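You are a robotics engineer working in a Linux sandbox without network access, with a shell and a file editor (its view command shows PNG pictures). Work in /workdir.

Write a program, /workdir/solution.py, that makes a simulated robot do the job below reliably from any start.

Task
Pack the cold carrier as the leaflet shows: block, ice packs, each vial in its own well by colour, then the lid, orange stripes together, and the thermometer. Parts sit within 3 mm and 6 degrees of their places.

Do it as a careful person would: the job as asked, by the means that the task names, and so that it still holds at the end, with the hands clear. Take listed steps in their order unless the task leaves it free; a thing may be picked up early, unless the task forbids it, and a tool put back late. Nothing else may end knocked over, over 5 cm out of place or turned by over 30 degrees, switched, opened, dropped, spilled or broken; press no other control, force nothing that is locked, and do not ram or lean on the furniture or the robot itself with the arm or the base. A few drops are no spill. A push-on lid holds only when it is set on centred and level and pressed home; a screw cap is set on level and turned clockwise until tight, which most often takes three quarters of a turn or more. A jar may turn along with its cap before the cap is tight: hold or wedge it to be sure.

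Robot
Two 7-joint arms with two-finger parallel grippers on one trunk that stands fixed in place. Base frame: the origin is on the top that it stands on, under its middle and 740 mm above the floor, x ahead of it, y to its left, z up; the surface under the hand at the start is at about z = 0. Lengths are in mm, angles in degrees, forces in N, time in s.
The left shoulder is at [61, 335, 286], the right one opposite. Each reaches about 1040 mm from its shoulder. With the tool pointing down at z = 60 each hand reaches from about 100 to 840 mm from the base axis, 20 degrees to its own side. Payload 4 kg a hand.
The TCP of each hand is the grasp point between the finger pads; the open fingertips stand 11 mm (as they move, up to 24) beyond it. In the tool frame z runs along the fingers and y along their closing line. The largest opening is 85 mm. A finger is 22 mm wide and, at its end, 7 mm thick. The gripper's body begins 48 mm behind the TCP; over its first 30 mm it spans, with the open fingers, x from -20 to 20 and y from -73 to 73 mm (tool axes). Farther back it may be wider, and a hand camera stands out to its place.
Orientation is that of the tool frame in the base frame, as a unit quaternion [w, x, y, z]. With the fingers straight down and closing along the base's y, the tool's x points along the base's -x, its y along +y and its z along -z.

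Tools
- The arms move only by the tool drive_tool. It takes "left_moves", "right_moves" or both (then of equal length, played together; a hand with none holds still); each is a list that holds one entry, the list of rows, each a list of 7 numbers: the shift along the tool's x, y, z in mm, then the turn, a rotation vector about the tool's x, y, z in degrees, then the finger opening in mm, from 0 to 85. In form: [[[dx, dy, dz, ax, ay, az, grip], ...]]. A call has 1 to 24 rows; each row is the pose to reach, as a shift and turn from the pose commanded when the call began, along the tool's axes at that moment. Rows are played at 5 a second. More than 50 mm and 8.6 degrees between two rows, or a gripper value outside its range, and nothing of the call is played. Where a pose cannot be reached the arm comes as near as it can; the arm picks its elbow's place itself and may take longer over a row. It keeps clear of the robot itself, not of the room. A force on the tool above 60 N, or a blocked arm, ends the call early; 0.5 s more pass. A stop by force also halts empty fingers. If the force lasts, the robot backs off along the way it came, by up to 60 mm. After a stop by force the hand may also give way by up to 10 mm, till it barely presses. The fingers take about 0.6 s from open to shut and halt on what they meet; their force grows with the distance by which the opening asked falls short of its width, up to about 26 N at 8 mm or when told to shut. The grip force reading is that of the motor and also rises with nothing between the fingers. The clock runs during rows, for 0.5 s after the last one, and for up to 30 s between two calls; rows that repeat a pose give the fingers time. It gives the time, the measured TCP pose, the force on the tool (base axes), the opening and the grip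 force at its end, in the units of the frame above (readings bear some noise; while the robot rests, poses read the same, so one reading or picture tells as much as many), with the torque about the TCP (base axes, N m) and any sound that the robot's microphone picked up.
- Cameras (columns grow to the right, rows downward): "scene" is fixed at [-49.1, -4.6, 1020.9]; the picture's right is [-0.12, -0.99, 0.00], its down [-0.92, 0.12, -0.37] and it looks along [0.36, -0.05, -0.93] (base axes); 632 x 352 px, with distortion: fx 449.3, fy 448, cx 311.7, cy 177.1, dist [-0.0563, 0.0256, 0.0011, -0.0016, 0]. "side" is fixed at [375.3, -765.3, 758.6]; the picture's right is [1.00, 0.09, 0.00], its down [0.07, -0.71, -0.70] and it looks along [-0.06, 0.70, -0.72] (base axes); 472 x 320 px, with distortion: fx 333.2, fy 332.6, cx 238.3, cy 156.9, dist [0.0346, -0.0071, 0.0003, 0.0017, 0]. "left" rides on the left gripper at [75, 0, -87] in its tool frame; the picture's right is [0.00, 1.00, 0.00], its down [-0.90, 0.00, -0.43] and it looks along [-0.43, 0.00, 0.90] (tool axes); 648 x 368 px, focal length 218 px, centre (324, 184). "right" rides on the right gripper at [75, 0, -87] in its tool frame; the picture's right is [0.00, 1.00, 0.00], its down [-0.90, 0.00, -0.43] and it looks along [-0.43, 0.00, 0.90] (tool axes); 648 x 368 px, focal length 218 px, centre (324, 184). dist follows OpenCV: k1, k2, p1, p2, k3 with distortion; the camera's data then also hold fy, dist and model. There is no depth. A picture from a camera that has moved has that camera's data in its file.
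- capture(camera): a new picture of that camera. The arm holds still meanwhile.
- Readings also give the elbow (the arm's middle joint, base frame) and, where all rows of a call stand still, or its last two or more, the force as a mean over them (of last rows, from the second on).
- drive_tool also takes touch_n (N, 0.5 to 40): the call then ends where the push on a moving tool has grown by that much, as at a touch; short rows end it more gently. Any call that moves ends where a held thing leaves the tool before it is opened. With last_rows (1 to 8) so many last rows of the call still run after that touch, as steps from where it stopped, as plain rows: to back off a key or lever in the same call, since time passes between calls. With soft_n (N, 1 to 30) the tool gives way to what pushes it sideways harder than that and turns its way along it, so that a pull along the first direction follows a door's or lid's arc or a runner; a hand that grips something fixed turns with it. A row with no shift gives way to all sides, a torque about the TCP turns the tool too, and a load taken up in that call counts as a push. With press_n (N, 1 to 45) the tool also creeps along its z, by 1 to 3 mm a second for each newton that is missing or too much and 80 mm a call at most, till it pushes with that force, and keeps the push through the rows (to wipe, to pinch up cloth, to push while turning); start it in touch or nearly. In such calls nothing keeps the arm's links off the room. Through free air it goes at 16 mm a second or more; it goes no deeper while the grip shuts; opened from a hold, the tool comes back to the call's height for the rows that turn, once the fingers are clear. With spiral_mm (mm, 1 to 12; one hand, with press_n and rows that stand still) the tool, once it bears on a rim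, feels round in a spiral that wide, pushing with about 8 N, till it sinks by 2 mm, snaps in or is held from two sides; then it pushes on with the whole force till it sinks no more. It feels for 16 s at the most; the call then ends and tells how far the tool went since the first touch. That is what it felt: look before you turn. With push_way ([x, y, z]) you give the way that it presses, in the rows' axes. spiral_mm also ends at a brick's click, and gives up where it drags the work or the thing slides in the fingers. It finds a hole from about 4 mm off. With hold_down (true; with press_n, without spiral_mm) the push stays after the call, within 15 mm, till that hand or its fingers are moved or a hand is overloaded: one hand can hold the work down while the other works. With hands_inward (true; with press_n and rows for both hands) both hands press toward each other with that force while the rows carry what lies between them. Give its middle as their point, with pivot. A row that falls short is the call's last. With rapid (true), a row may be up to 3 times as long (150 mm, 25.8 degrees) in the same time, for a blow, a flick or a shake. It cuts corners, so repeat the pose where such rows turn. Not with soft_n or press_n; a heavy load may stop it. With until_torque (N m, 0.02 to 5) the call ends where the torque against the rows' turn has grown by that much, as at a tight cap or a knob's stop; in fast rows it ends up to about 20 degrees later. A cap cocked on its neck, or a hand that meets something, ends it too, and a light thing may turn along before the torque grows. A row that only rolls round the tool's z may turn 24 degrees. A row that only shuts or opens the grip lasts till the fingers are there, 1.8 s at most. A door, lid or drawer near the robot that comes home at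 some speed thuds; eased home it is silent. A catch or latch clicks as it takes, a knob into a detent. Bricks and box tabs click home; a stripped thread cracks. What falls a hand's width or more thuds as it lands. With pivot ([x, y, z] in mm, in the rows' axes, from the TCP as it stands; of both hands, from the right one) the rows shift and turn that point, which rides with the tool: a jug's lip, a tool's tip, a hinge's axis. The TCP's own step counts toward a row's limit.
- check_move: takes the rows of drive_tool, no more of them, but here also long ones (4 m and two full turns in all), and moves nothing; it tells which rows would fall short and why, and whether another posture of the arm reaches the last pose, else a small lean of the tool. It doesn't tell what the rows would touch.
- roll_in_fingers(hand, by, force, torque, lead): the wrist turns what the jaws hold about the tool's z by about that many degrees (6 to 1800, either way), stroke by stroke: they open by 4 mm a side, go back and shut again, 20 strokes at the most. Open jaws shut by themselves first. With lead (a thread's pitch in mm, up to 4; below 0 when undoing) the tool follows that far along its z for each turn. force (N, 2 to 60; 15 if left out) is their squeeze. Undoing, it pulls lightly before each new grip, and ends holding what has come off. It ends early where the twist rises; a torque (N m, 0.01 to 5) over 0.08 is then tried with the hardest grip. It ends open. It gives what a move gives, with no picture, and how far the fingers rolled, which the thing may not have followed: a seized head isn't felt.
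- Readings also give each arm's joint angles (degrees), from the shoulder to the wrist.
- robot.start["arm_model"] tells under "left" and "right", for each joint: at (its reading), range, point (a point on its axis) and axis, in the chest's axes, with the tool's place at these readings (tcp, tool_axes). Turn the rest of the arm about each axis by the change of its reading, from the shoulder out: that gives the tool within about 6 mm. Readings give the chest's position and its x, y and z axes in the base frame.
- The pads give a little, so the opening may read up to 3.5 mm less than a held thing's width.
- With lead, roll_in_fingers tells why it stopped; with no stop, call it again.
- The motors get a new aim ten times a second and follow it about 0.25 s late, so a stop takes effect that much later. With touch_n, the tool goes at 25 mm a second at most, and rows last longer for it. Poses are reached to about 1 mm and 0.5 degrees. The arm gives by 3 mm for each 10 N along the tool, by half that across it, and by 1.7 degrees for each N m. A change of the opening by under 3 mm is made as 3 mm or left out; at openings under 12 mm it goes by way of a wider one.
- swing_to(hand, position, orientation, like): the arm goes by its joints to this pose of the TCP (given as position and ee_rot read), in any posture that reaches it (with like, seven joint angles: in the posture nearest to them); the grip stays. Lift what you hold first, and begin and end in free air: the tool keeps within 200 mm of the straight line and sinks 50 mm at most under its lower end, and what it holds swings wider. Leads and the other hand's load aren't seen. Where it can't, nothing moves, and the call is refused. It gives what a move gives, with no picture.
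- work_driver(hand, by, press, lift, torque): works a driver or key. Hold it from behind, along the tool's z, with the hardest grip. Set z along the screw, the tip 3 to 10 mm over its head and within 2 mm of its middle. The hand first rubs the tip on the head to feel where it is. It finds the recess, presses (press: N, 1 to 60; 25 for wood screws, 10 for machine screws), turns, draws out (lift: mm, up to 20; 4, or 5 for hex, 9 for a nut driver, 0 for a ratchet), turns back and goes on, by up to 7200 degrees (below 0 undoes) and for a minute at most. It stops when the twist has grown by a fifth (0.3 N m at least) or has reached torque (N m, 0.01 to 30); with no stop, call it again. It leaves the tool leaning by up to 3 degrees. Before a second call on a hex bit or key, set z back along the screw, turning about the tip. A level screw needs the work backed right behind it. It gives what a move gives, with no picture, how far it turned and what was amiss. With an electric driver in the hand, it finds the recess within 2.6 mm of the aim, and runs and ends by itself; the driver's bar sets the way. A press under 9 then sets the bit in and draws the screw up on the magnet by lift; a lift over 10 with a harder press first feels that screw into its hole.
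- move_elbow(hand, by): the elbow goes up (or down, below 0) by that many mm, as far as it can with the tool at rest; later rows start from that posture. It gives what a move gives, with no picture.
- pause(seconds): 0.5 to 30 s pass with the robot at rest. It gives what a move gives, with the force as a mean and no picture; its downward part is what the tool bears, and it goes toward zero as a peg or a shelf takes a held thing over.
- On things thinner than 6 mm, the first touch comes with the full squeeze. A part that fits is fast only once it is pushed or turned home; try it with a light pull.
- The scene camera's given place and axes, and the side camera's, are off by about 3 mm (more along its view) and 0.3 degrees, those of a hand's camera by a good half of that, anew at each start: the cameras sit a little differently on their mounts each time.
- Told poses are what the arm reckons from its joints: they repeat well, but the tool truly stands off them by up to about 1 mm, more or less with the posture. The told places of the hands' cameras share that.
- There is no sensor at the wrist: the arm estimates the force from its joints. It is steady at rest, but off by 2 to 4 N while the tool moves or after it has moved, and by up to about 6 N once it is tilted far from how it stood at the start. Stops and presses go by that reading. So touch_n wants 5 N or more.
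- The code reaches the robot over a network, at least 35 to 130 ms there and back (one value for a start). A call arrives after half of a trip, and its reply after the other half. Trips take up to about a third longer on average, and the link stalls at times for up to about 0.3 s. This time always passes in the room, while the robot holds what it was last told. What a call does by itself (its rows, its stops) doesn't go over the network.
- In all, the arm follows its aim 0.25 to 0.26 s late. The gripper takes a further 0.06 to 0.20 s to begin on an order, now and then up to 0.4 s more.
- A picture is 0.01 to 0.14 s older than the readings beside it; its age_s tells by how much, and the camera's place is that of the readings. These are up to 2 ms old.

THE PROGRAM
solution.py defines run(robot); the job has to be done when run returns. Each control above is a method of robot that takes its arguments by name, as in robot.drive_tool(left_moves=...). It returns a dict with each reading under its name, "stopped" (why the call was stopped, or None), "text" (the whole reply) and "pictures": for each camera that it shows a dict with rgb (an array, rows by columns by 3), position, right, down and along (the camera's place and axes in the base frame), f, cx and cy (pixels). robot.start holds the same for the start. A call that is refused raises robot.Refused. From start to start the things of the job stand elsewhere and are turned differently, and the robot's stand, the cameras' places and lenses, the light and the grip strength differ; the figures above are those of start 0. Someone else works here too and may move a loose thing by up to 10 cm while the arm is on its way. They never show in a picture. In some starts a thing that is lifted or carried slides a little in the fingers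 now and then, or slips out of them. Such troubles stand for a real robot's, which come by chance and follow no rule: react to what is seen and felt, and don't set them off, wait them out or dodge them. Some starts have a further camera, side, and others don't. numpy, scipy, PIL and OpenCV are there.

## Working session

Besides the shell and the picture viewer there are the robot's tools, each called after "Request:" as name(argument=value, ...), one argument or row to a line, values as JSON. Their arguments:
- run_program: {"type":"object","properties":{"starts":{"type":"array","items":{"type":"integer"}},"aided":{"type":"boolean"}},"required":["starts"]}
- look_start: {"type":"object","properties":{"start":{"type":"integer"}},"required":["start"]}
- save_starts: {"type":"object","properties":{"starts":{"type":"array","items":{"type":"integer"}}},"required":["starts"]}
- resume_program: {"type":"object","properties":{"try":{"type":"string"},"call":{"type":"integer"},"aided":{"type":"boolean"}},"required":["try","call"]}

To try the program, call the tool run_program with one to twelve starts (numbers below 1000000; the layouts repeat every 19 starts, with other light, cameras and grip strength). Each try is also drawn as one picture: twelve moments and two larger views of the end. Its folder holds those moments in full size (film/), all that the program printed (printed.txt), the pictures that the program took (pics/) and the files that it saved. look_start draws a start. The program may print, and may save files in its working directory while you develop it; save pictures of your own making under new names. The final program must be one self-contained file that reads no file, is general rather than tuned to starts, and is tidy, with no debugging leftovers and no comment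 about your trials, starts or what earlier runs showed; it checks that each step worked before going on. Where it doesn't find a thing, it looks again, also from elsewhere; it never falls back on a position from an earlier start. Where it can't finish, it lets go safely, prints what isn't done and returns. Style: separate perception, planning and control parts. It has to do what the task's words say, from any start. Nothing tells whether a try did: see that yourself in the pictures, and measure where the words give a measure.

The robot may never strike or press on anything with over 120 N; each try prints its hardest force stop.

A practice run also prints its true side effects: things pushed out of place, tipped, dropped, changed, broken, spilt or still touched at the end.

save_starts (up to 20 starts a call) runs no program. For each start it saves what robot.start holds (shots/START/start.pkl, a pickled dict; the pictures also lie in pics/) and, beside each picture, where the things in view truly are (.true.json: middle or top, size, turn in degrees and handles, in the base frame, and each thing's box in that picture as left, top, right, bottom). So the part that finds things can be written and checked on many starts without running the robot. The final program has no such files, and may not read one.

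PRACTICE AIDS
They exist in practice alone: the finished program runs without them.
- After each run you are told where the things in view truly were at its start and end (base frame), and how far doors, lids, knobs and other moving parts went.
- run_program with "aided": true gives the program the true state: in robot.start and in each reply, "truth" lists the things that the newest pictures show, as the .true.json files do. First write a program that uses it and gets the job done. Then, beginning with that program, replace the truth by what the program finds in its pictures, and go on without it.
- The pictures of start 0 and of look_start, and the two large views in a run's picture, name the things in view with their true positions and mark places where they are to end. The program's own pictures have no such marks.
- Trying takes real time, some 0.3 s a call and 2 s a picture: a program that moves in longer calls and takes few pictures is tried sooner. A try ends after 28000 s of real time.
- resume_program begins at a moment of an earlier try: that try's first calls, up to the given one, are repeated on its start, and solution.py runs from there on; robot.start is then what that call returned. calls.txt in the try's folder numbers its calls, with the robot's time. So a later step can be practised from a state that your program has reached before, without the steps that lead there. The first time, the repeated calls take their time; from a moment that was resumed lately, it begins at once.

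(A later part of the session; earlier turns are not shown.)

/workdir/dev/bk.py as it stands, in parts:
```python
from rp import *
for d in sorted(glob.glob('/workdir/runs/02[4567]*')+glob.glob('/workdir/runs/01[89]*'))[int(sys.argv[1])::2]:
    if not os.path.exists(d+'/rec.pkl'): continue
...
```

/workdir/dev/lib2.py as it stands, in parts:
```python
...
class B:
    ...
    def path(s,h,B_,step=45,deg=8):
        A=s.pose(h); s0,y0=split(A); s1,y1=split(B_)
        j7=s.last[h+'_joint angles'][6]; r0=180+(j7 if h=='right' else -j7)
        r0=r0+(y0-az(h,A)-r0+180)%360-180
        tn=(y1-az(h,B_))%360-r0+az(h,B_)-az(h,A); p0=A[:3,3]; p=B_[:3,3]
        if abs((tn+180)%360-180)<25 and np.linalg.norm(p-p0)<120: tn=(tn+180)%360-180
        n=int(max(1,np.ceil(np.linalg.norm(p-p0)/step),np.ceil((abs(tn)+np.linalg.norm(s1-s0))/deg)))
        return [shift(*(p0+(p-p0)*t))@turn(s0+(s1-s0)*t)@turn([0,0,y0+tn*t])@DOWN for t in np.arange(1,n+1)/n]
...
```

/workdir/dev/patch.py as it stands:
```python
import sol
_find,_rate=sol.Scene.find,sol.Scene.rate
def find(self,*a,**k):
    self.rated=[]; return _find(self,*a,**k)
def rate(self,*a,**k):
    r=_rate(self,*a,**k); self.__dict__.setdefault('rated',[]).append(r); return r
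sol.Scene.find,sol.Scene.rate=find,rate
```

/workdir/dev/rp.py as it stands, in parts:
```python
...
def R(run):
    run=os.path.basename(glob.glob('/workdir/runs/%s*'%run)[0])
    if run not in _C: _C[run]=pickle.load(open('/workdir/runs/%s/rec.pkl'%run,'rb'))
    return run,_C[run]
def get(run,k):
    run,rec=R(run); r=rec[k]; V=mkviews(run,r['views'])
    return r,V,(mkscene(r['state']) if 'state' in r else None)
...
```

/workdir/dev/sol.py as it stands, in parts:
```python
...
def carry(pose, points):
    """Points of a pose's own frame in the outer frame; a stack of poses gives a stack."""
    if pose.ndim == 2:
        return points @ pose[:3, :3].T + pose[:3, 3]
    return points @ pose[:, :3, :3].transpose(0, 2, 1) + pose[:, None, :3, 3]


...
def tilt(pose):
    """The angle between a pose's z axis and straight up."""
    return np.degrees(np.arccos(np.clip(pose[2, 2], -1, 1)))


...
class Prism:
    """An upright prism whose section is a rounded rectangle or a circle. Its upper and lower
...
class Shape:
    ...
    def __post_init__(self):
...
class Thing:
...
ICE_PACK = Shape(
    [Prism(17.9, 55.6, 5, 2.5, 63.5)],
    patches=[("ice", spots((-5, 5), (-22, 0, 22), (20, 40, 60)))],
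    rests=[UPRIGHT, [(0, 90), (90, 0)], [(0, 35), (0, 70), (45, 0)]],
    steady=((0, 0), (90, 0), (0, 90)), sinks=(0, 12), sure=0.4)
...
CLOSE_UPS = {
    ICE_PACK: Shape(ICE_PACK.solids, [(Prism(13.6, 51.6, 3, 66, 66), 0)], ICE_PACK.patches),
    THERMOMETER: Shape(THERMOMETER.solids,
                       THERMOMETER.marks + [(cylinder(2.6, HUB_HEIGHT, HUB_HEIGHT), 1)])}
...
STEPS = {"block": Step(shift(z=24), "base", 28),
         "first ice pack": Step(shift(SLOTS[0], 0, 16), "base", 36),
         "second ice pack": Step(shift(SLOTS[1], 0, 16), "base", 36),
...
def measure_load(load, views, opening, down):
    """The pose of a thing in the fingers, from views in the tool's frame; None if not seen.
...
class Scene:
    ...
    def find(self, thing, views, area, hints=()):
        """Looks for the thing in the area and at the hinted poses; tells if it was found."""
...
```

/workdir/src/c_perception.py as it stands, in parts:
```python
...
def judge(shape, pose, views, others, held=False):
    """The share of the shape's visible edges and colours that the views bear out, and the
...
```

View /workdir/view/rp.png

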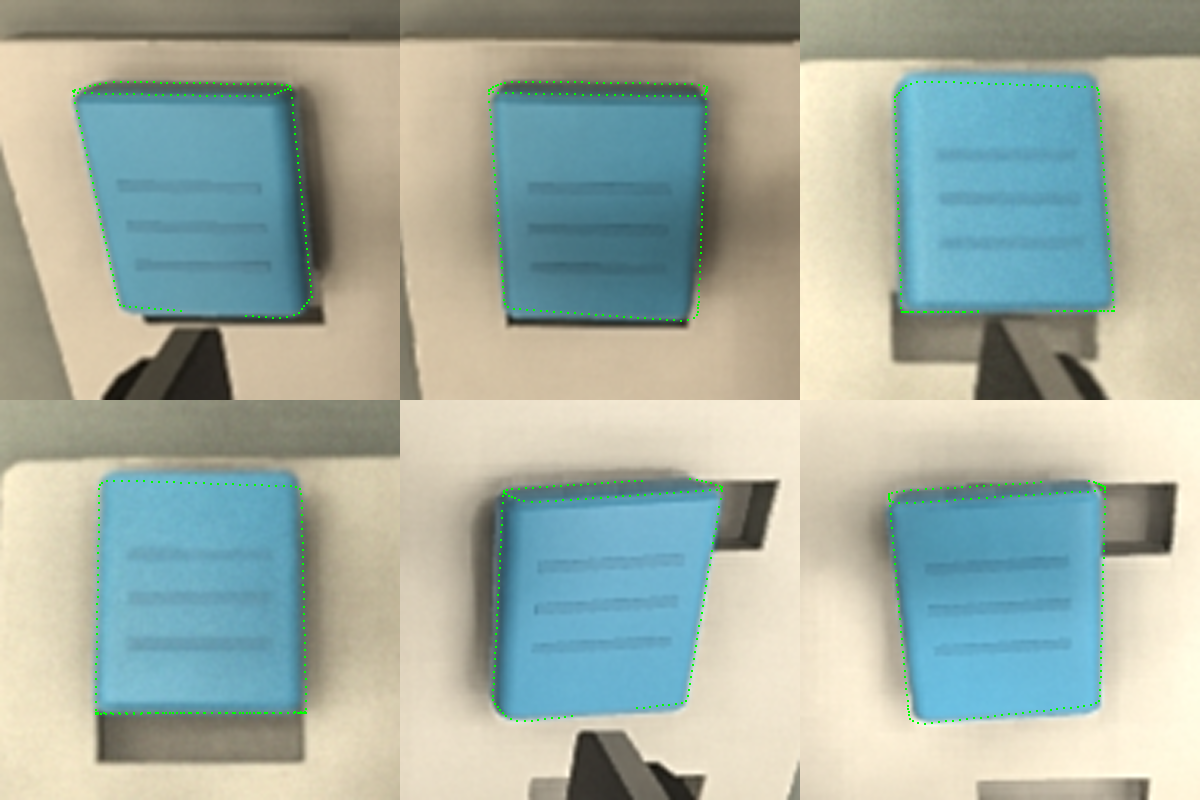

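```bash
cd /workdir/dev; export OMP_NUM_THREADS=1 OPENBLAS_NUM_THREADS=1; cat > ic.py <<'E'
from rp import *
import collections
var=sys.argv[1]
if var!='old':
    b=float(var); ICE_PACK.solids[0]=Prism(17.9,55.6,5,0,66,bevel=b); ICE_PACK.__post_init__(); sol.CLOSE_UPS[ICE_PACK].__post_init__()
    if len(sys.argv)>2: del sol.CLOSE_UPS[ICE_PACK]
st=collections.defaultdict(list)
for d in sorted(glob.glob('/workdir/runs/02[4567]*')+glob.glob('/workdir/runs/018*')):
    if not os.path.exists(d+'/rec.pkl'): continue
    run,rec=R(os.path.basename(d))
    for k,r in enumerate(rec):
        tr=[t for t in r['truth'] if t['name']=='ice pack']
        if 'ice' not in r['name'] or len(r['views'])>5 or not tr: continue
        r,V,S=get(run,k)
        if r['kind']=='load':
            p=measure_load(Thing(r['name'],ICE_PACK,r['pose']),V,r['opening'],-r['tool'][2,:3])
            if p is None: print(run,k,'none'); continue
            sc=judge(sol.CLOSE_UPS.get(ICE_PACK,ICE_PACK),p,V[-1:],[],held=True)[0]; p=r['tool']@p; key='load%d'%(r['opening']>30)
        else:
            th=S.things[r['name']]; ok=S.find(th,V,r['area'],r['hints']); sc,p=max(S.rated,key=lambda q:q[0]); key='lying' if 45<tilt(p)<135 else 'seat' if p[2,3]>12 else 'up'
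            if not ok: continue
        m=carry(p,np.array([0,0,33.])); t=min(tr,key=lambda t:norm(m-t['centre'])); e=m-t['centre']
        st[key].append([norm(e[:2]),e[2],abs(min(tilt(p),180-tilt(p))-min(t['tilt'],180-t['tilt'])),sc])
for c,e in sorted(st.items()): e=np.array(e); print(sys.argv[1:],c,len(e),'xy %.2f max %.1f  z mean %.1f sd %.1f  tilt %.1f max %.1f  score %.2f min %.2f'%(np.sqrt((e[:,0]**2).mean()),e[:,0].max(),e[:,1].mean(),e[:,1].std(),np.sqrt((e[:,2]**2).mean()),e[:,2].max(),e[:,3].mean(),e[:,3].min()))
E
(python ic.py old; python ic.py 2.3 x) > /tmp/a & (python ic.py 2.3; python ic.py 3.5) > /tmp/b; wait; cat /tmp/a /tmp/b
```

```text
['old'] load0 59 xy 1.13 max 2.4  z mean 0.1 sd 0.8  tilt 0.6 max 2.3  score 0.49 min 0.37
['old'] load1 5 xy 2.91 max 3.7  z mean 0.1 sd 0.3  tilt 3.6 max 6.0  score 0.55 min 0.47
['old'] lying 6 xy 2.48 max 3.5  z mean 1.7 sd 2.2  tilt 2.4 max 4.1  score 0.59 min 0.54
['old'] seat 62 xy 0.92 max 2.1  z mean 0.3 sd 1.8  tilt 0.6 max 1.8  score 0.67 min 0.35
['old'] up 63 xy 0.82 max 2.3  z mean -0.6 sd 0.5  tilt 1.2 max 4.8  score 0.61 min 0.44
['2.3', 'x'] load0 59 xy 0.94 max 2.2  z mean -0.6 sd 0.7  tilt 0.7 max 2.8  score 0.55 min 0.39
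['2.3', 'x'] load1 5 xy 0.70 max 1.0  z mean 0.2 sd 0.4  tilt 3.2 max 5.1  score 0.56 min 0.47
['2.3', 'x'] lying 7 xy 6.32 max 16.3  z mean -2.0 sd 4.4  tilt 34.0 max 90.0  score 0.64 min 0.30
['2.3', 'x'] seat 62 xy 1.09 max 3.3  z mean -0.4 sd 1.7  tilt 0.2 max 1.0  score 0.59 min 0.36
['2.3', 'x'] up 63 xy 1.26 max 7.3  z mean -0.9 sd 0.5  tilt 2.1 max 16.0  score 0.61 min 0.43
['2.3'] load0 59 xy 0.96 max 2.3  z mean -0.6 sd 0.6  tilt 0.6 max 1.2  score 0.53 min 0.42
['2.3'] load1 5 xy 0.70 max 1.0  z mean 0.2 sd 0.4  tilt 3.2 max 5.1  score 0.56 min 0.47
['2.3'] lying 7 xy 6.32 max 16.3  z mean -2.0 sd 4.4  tilt 34.0 max 90.0  score 0.64 min 0.30
['2.3'] seat 62 xy 1.09 max 3.3  z mean -0.4 sd 1.7  tilt 0.2 max 1.0  score 0.59 min 0.36
['2.3'] up 63 xy 1.26 max 7.3  z mean -0.9 sd 0.5  tilt 2.1 max 16.0  score 0.61 min 0.43
['3.5'] load0 59 xy 1.16 max 2.5  z mean 0.3 sd 0.7  tilt 0.9 max 2.4  score 0.44 min 0.33
['3.5'] load1 5 xy 0.89 max 1.6  z mean -0.0 sd 0.7  tilt 3.2 max 6.3  score 0.56 min 0.47
['3.5'] lying 7 xy 7.31 max 19.1  z mean -1.9 sd 4.4  tilt 34.0 max 89.9  score 0.67 min 0.30
['3.5'] seat 62 xy 1.61 max 5.7  z mean 0.8 sd 1.8  tilt 3.9 max 13.2  score 0.52 min 0.31
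['3.5'] up 63 xy 2.14 max 14.1  z mean -0.1 sd 0.8  tilt 3.5 max 5.9  score 0.53 min 0.39
```

```bash
cd /workdir; ls; wc -l src/*; cat build.sh; ls dev
```

```text
bak
build.sh
dev
pics
runs
shots
solution.py
src
start0
view
   154 src/a_geometry.py
   137 src/b_things.py
   490 src/c_perception.py
   394 src/d_scene.py
   432 src/e_planning.py
   130 src/f_control.py
   385 src/g_job.py
  2122 total
#!/bin/bash
cd /workdir; cat src/[a-z]_*.py > dev/sol.py
if [ "$1" = final ]; then cp dev/sol.py solution.py; fi
if [ "$1" = debug ]; then cat dev/sol.py dev/debug_tail.py > solution.py; if [ -n "$2" ]; then sed -i "s/^_ONLY = .*/_ONLY = '$2'.split(',')/" solution.py; fi; fi
ba.py
ba1.py
bk.py
c1.py
cache.py
cl.py
cl0.py
data.py
dbg1.py
debug_tail.py
dims.py
dm2.py
dm3.py
e1.py
ed.py
ex.py
fa.py
fcal.py
fcal2.py
fcal3.py
fe.py
fing.py
fv.py
ic.py
ins.py
ld.py
lds.py
lg.sh
lib0.py
lib1.py
lib2.py
mc.py
mc2.py
mem.py
mock.py
mont.py
p1.py
p2.py
p3.py
packed_test.py
patch.py
pk.py
rp.py
s1.py
s2.py
s3.py
sol.py
t1.py
t2.py
tab.py
th1.py
th2.py
tr.py
tv.py
w1.py
w2.py
w3.py
```

```bash
cd /workdir; cat src/a_geometry.py src/b_things.py
```

```text
"""Packs the cold carrier as its leaflet shows.

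Lengths are in mm, angles in degrees, poses are 4 x 4 matrices in the base frame. The file has
five parts: geometry, the things of the job, perception, planning and control.
"""
import collections
import contextlib
import copy
import functools
import heapq
import itertools
from dataclasses import dataclass, field

import cv2
import numpy as np
from numpy.linalg import inv, norm
from scipy.optimize import least_squares
from scipy.spatial.transform import Rotation

# ======================================================================================
# Geometry
# ======================================================================================


def shift(x=0.0, y=0.0, z=0.0):
    pose = np.eye(4)
    pose[:3, 3] = x, y, z
    return pose


def turn(x=0.0, y=0.0, z=0.0):
    """The pose that turns by a rotation vector."""
    pose = np.eye(4)
    pose[:3, :3] = cv2.Rodrigues(np.radians([x, y, z]))[0]
    return pose


def rotation_vector(pose):
    return np.degrees(Rotation.from_matrix(pose[:3, :3]).as_rotvec())


def carry(pose, points):
    """Points of a pose's own frame in the outer frame; a stack of poses gives a stack."""
    if pose.ndim == 2:
        return points @ pose[:3, :3].T + pose[:3, 3]
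    return points @ pose[:, :3, :3].transpose(0, 2, 1) + pose[:, None, :3, 3]


def heading(vector):
    return np.degrees(np.arctan2(vector[1], vector[0]))


def wrap(angle):
    return (angle + 180) % 360 - 180


def tilt(pose):
    """The angle between a pose's z axis and straight up."""
    return np.degrees(np.arccos(np.clip(pose[2, 2], -1, 1)))


def apart(first, second):
    """The distance and the angle between two poses."""
    between = inv(first) @ second
    return norm(between[:3, 3]), norm(rotation_vector(between))


def unit(vectors):
    return vectors / np.maximum(norm(vectors, axis=-1, keepdims=True), 1e-9)


def spots(xs, ys, zs):
    return np.array(list(itertools.product(xs, ys, zs)), float)


class Prism:
    """An upright prism whose section is a rounded rectangle or a circle. Its upper and lower
    edges are rounded off by the bevel."""

    def __init__(self, length, width, radius, bottom, top, x=0.0, y=0.0, bevel=0.0):
        self.radius, self.bottom, self.top, self.bevel = radius, bottom, top, bevel
        self.middle = np.array([x, y, (bottom + top) / 2])
        self.half = np.array([length, width, top - bottom]) / 2
        self.core = self.half[:2] - radius

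    def ring(self, spacing):
        """Points round the section, their outward normals and the length that each stands for."""
        points, normals, lengths = [], [], []
        for quarter, corner in enumerate(self.core * [[1, 1], [-1, 1], [-1, -1], [1, -1]]):
            out = np.array([np.cos(quarter * np.pi / 2), np.sin(quarter * np.pi / 2)])
            back = np.array([out[1], -out[0]])
            straight, arc = 2 * self.core[1 - quarter % 2], self.radius * np.pi / 2
            count = int(np.ceil(straight / spacing))
            for k in range(count):
                points.append(corner + self.radius * out + back * straight * (k + 0.5) / count)
                normals.append(out)
                lengths.append(straight / count)
            count = round(arc / spacing) if self.core.any() else max(2, round(arc / spacing))
            for k in range(count):
                angle = (quarter + (k + 0.5) / count) * np.pi / 2
                normals.append([np.cos(angle), np.sin(angle)])
                points.append(corner + self.radius * np.array(normals[-1]))
                lengths.append(arc / count)
        return np.array(points) + self.middle[:2], np.array(normals), np.array(lengths)

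    def flank(self, eyes, side):
        """Where the section's outline turns away from each eye, on its left or right side."""
        eyes = eyes[:, :2] - self.middle[:2]
        point = np.zeros_like(eyes)
        for _ in range(3):
            normal = unit(point - eyes)[:, ::-1] * [-side, side]
            point = np.sign(normal) * self.core + self.radius * normal
        return point + self.middle[:2], (np.abs(eyes) > self.half[:2] + 5).any(axis=1)

    def distance(self, points):
        """The distance of points from the prism, below zero inside it."""
        offset = np.abs(points - self.middle)
        flat = offset[..., :2] - self.core
        sideways = (np.hypot(*np.moveaxis(np.maximum(flat, 0), -1, 0))
                    + np.minimum(flat.max(axis=-1), 0) - self.radius)
        upward = offset[..., 2] - self.half[2]
        return (np.hypot(np.maximum(sideways, 0), np.maximum(upward, 0))
                + np.minimum(np.maximum(sideways, upward), 0))

    def hides(self, points, eye, margin):
        """Whether the prism, grown by the margin, stands between each point and the eye."""
        start, ray = points - self.middle, eye - points + 1e-9
        half = self.half + margin
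        if self.core.any():
            half[:2] -= 0.3 * self.radius * (margin < 0)
        ends = np.array([(-half - start) / ray, (half - start) / ray])
        enter = np.maximum(ends.min(axis=0).max(axis=-1), 0)
        leave = np.minimum(ends.max(axis=0).min(axis=-1), 1)
        if self.core.any():
            return enter < leave
        start, ray = start[..., :2], ray[..., :2]
        nearest = np.clip(-(start * ray).sum(-1) / (ray * ray).sum(-1), enter, leave)
        return (enter < leave) & (norm(start + nearest[..., None] * ray, axis=-1) < half[0])

    def surface(self, spacing):
        """Points all over the prism's sides and ends."""
        ring = self.ring(spacing)[0] - self.middle[:2]
        levels = np.linspace(-1, 1, 1 + int(np.ceil(2 * self.half[2] / spacing)))
        scales = np.linspace(1, 0, 1 + int(np.ceil(self.half[:2].min() / spacing)))[1:]
        rings = [(1, level) for level in levels] + list(itertools.product(scales, (-1, 1)))
        return self.middle + np.vstack([
            np.column_stack([ring * scale, np.full(len(ring), level * self.half[2])])
            for scale, level in rings])


def cylinder(diameter, bottom, top, x=0.0, y=0.0, bevel=0.0):
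    return Prism(diameter, diameter, diameter / 2, bottom, top, x, y, bevel)


# ======================================================================================
# The things of the job. Each has its frame in the middle of its foot, with z up.
# ======================================================================================

UPRIGHT = [(0, 0)]


@dataclass(eq=False)
class Shape:
    solids: list                                 # prisms that make up its body
    marks: list = field(default_factory=list)    # (flat prism, 1 if darker inside, -1 if lighter)
    patches: list = field(default_factory=list)  # (colour, points that show it)
    rests: list = (UPRIGHT,)                     # groups of tilts (about x, y), likeliest first
    steady: tuple = ((0, 0),)                    # tilts in which to set it down, best first
    sinks: tuple = (0,)                          # how deep it may stand in a board
    sure: float = 0.45                           # the share of edges that leaves no doubt
    seams: tuple = ()                            # heights at which solids meet without an edge
    marks_only: bool = False                     # the solids' edges are not to be seen
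    outlines: dict = field(default_factory=dict)

    def __post_init__(self):
        self.skin = np.vstack([solid.surface(min(12.0, solid.half.max())) for solid in self.solids])
        self.middle = (self.skin.min(axis=0) + self.skin.max(axis=0)) / 2
        self.height = self.skin[:, 2].max()
        self.girth = np.ptp(self.skin[:, :2], axis=0).min()
        self.reach = norm(self.skin - self.middle, axis=1).max()
        self.round = not any(solid.core.any() for solid in self.solids)
        self.probes = self.middle + self.reach * spots(*([[0], [0], (-1, 1)] if self.round
                                                         else [(-1, 1), [0], (0, 1)]))


@dataclass(eq=False)
class Thing:
    name: str
    shape: Shape
    pose: np.ndarray = None
    last_place: np.ndarray = None                # where it was when it was lost
    turn_known: bool = False                     # of the thermometer: its needle has been seen
    doubtful: bool = False                       # the pictures bear its pose out only weakly
    refuted: list = field(default_factory=list)  # places where it seemed to be but wasn't
    parts: tuple = ()                            # other things that its shape takes in

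    @property
    def middle(self):
        return carry(self.pose, self.shape.middle)


WELLS = {"green": (-34, 14), "red": (0, 14), "white": (34, 14),
         "yellow": (-34, -14), "black": (0, -14), "blue": (34, -14)}
SLOTS = (-68, 68)
PORT = (56, 34)
BOARD_TOP = 16
HUB_HEIGHT, NEEDLE_ANGLE = 48.5, 31.2

BASE = Shape(
    [Prism(195.1, 115.1, 11.3, 0.7, 41.7), Prism(170.2, 89.2, 2.3, 41.7, 52)],
    [(Prism(99.4, 55.2, 0, 51.5, 51.5), 1), (Prism(160, 6, 0, 42.4, 42.4, y=-53), 0)]
    + [(Prism(19.3, 57, 0, 51.5, 51.5, x=x), 1) for x in SLOTS],
    [("orange", spots((-70, -35, 0, 35, 70), [-53], [42.5])),
     ("dark", spots((-70, 0, 70), (-36, 36), [52]))])
BLOCK = Shape(
    [Prism(97, 53.2, 1.5, 1, 42)],
    [(cylinder(14.3, 42, 42, x, y), 1) for x, y in WELLS.values()],
    [("dim", spots((-34, 0, 34), (-14, 14), [42])), ("plain", spots((-17, 17), (-14, 14), [42]))],
    rests=[UPRIGHT, [(25, 0), (0, 20)], [(90, 0), (0, 90), (180, 0)]],
    steady=((0, 0), (0, 90), (90, 0), (180, 0)))
ICE_PACK = Shape(
    [Prism(17.9, 55.6, 5, 2.5, 63.5)],
    patches=[("ice", spots((-5, 5), (-22, 0, 22), (20, 40, 60)))],
    rests=[UPRIGHT, [(0, 90), (90, 0)], [(0, 35), (0, 70), (45, 0)]],
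    steady=((0, 0), (90, 0), (0, 90)), sinks=(0, 12), sure=0.4)
LID = Shape(
    [Prism(196, 116, 12.8, 0, 69.3), Prism(58, 15.1, 2.2, 70, 92.5)],
    [(cylinder(18.5, 69.8, 69.8, *PORT), -1), (cylinder(6, 69.8, 69.8, *PORT), 1)],
    [("navy", spots((-88, -50, 88), (-48, 0, 48), [70])), ("dark", spots((-20, 0, 20), [0], [92])),
     ("plain", spots((52, 60), (30, 38), [70]))],
    rests=[UPRIGHT, [(18, 0), (-18, 0), (0, 14), (0, -14)]])
VIAL = [cylinder(13, 39, 50), cylinder(12.4, 12, 37), cylinder(12, 1.5, 12)]
VIALS = {colour: Shape(
    VIAL, seams=(12, 37, 39) if colour == "white" else (),
    patches=[("plain", spots([0], [0], (43, 49))) if colour == "white" else
             (colour, spots([0], [0], (16, 24, 31, 43, 49)))],
    rests=[UPRIGHT, [(90, 0)], [(180, 0), (60, 0), (120, 0)]],
    steady=((0, 0), (90, 0)), sinks=(0, 12), sure=0.4)
    for colour in WELLS}
THERMOMETER = Shape(
    [cylinder(32, 34, 48, bevel=1.5), cylinder(4, 0.5, 36, bevel=2)],
    [(cylinder(28.8, 48, 48), -1)],
    rests=[UPRIGHT + [(180, 0)], [(90, 0)], [(40, 0), (68, 0)]],
    steady=((90, 0), (180, 0)), sinks=(12,), sure=0.4)
BOARD = Shape(
    [Prism(260, 280, 6, 0, 15.5)],
    patches=[("cream", np.vstack([spots((-120, 120), (-130, -65, 0, 65, 130), [16]),
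                                  spots((-60, 0, 60), (-130, 130), [16])]))])
VIAL_HOLES = Shape(
    BOARD.solids, [(cylinder(14.5, 16, 16, x, y), 1) for x in (-75, 0, 75) for y in (-25, -90)],
    marks_only=True)
VIAL_BOARD = Shape(BOARD.solids + [cylinder(16, 16, 38, 75, 75)], VIAL_HOLES.marks, BOARD.patches)
BASKET = Shape(
    [Prism(286, 214, 20, 0, 92)], [(Prism(286, 214, 20, 85, 85), -1), (Prism(277, 205, 16, 85, 85), 1)],
    [("teal", spots((-60, 0), (-40, 0, 40), [55]))], marks_only=True)
LEAFLET = Shape(
    [Prism(420, 300, 0, -100, 0, y=150)], [(Prism(420, 300, 0, 0, 0, y=150), -1)],
    [("cream", spots((-205, -70, 70, 205), (5, 50), [0]))], marks_only=True)
# Finer shapes for what shows only from as near as a thing in the fingers is.
CLOSE_UPS = {
    ICE_PACK: Shape(ICE_PACK.solids, [(Prism(13.6, 51.6, 3, 66, 66), 0)], ICE_PACK.patches),
    THERMOMETER: Shape(THERMOMETER.solids,
                       THERMOMETER.marks + [(cylinder(2.6, HUB_HEIGHT, HUB_HEIGHT), 1)])}
# A thermometer that stands face up: its side mirrors what is round it and shows no lower rim.
DIAL = Shape(THERMOMETER.solids, CLOSE_UPS[THERMOMETER].marks, seams=(34,))
# The carrier with everything in it that goes under the lid.
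PACKED = Shape(
    BASE.solids + [Prism(97, 53.2, 1.5, 52, 66)] + [Prism(17.9, 55.6, 5, 52, 80, x=x) for x in SLOTS]
    + [cylinder(12.8, 66, 90, *well) for well in WELLS.values()],
    BASE.marks[1:2], BASE.patches[1:] + [("ice", spots(SLOTS, (-18, 0, 18), [80]))])
LEAFLET_STANCE = shift(z=5) @ turn(z=-90) @ turn(x=60)

# The leaflet: each part in its order, with its seat in the frame of the carrier's base, the part
# that has the hole for it, and how deep it goes into that hole.
Step = collections.namedtuple("Step", "seat support depth")
STEPS = {"block": Step(shift(z=24), "base", 28),
         "first ice pack": Step(shift(SLOTS[0], 0, 16), "base", 36),
         "second ice pack": Step(shift(SLOTS[1], 0, 16), "base", 36),
         **{f"{colour} vial": Step(shift(*well, 40), "block", 26) for colour, well in WELLS.items()},
         "lid": Step(shift(z=42), "base", 10),
         "thermometer": Step(shift(*PORT, 78), "lid", 35)}


def symmetries(shape):
    """The turns that leave a shape looking the same."""
    if shape.round:
        return [turn(z=angle) for angle in range(0, 360, 15)]
    turns = {LID: [], BLOCK: [(0, 0, 180)], ICE_PACK: [(0, 0, 180), (180, 0, 0), (0, 180, 0)]}[shape]
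    return [shift(*shape.middle) @ turn(*axes) @ shift(*-shape.middle) for axes in [(0, 0, 0)] + turns]
```

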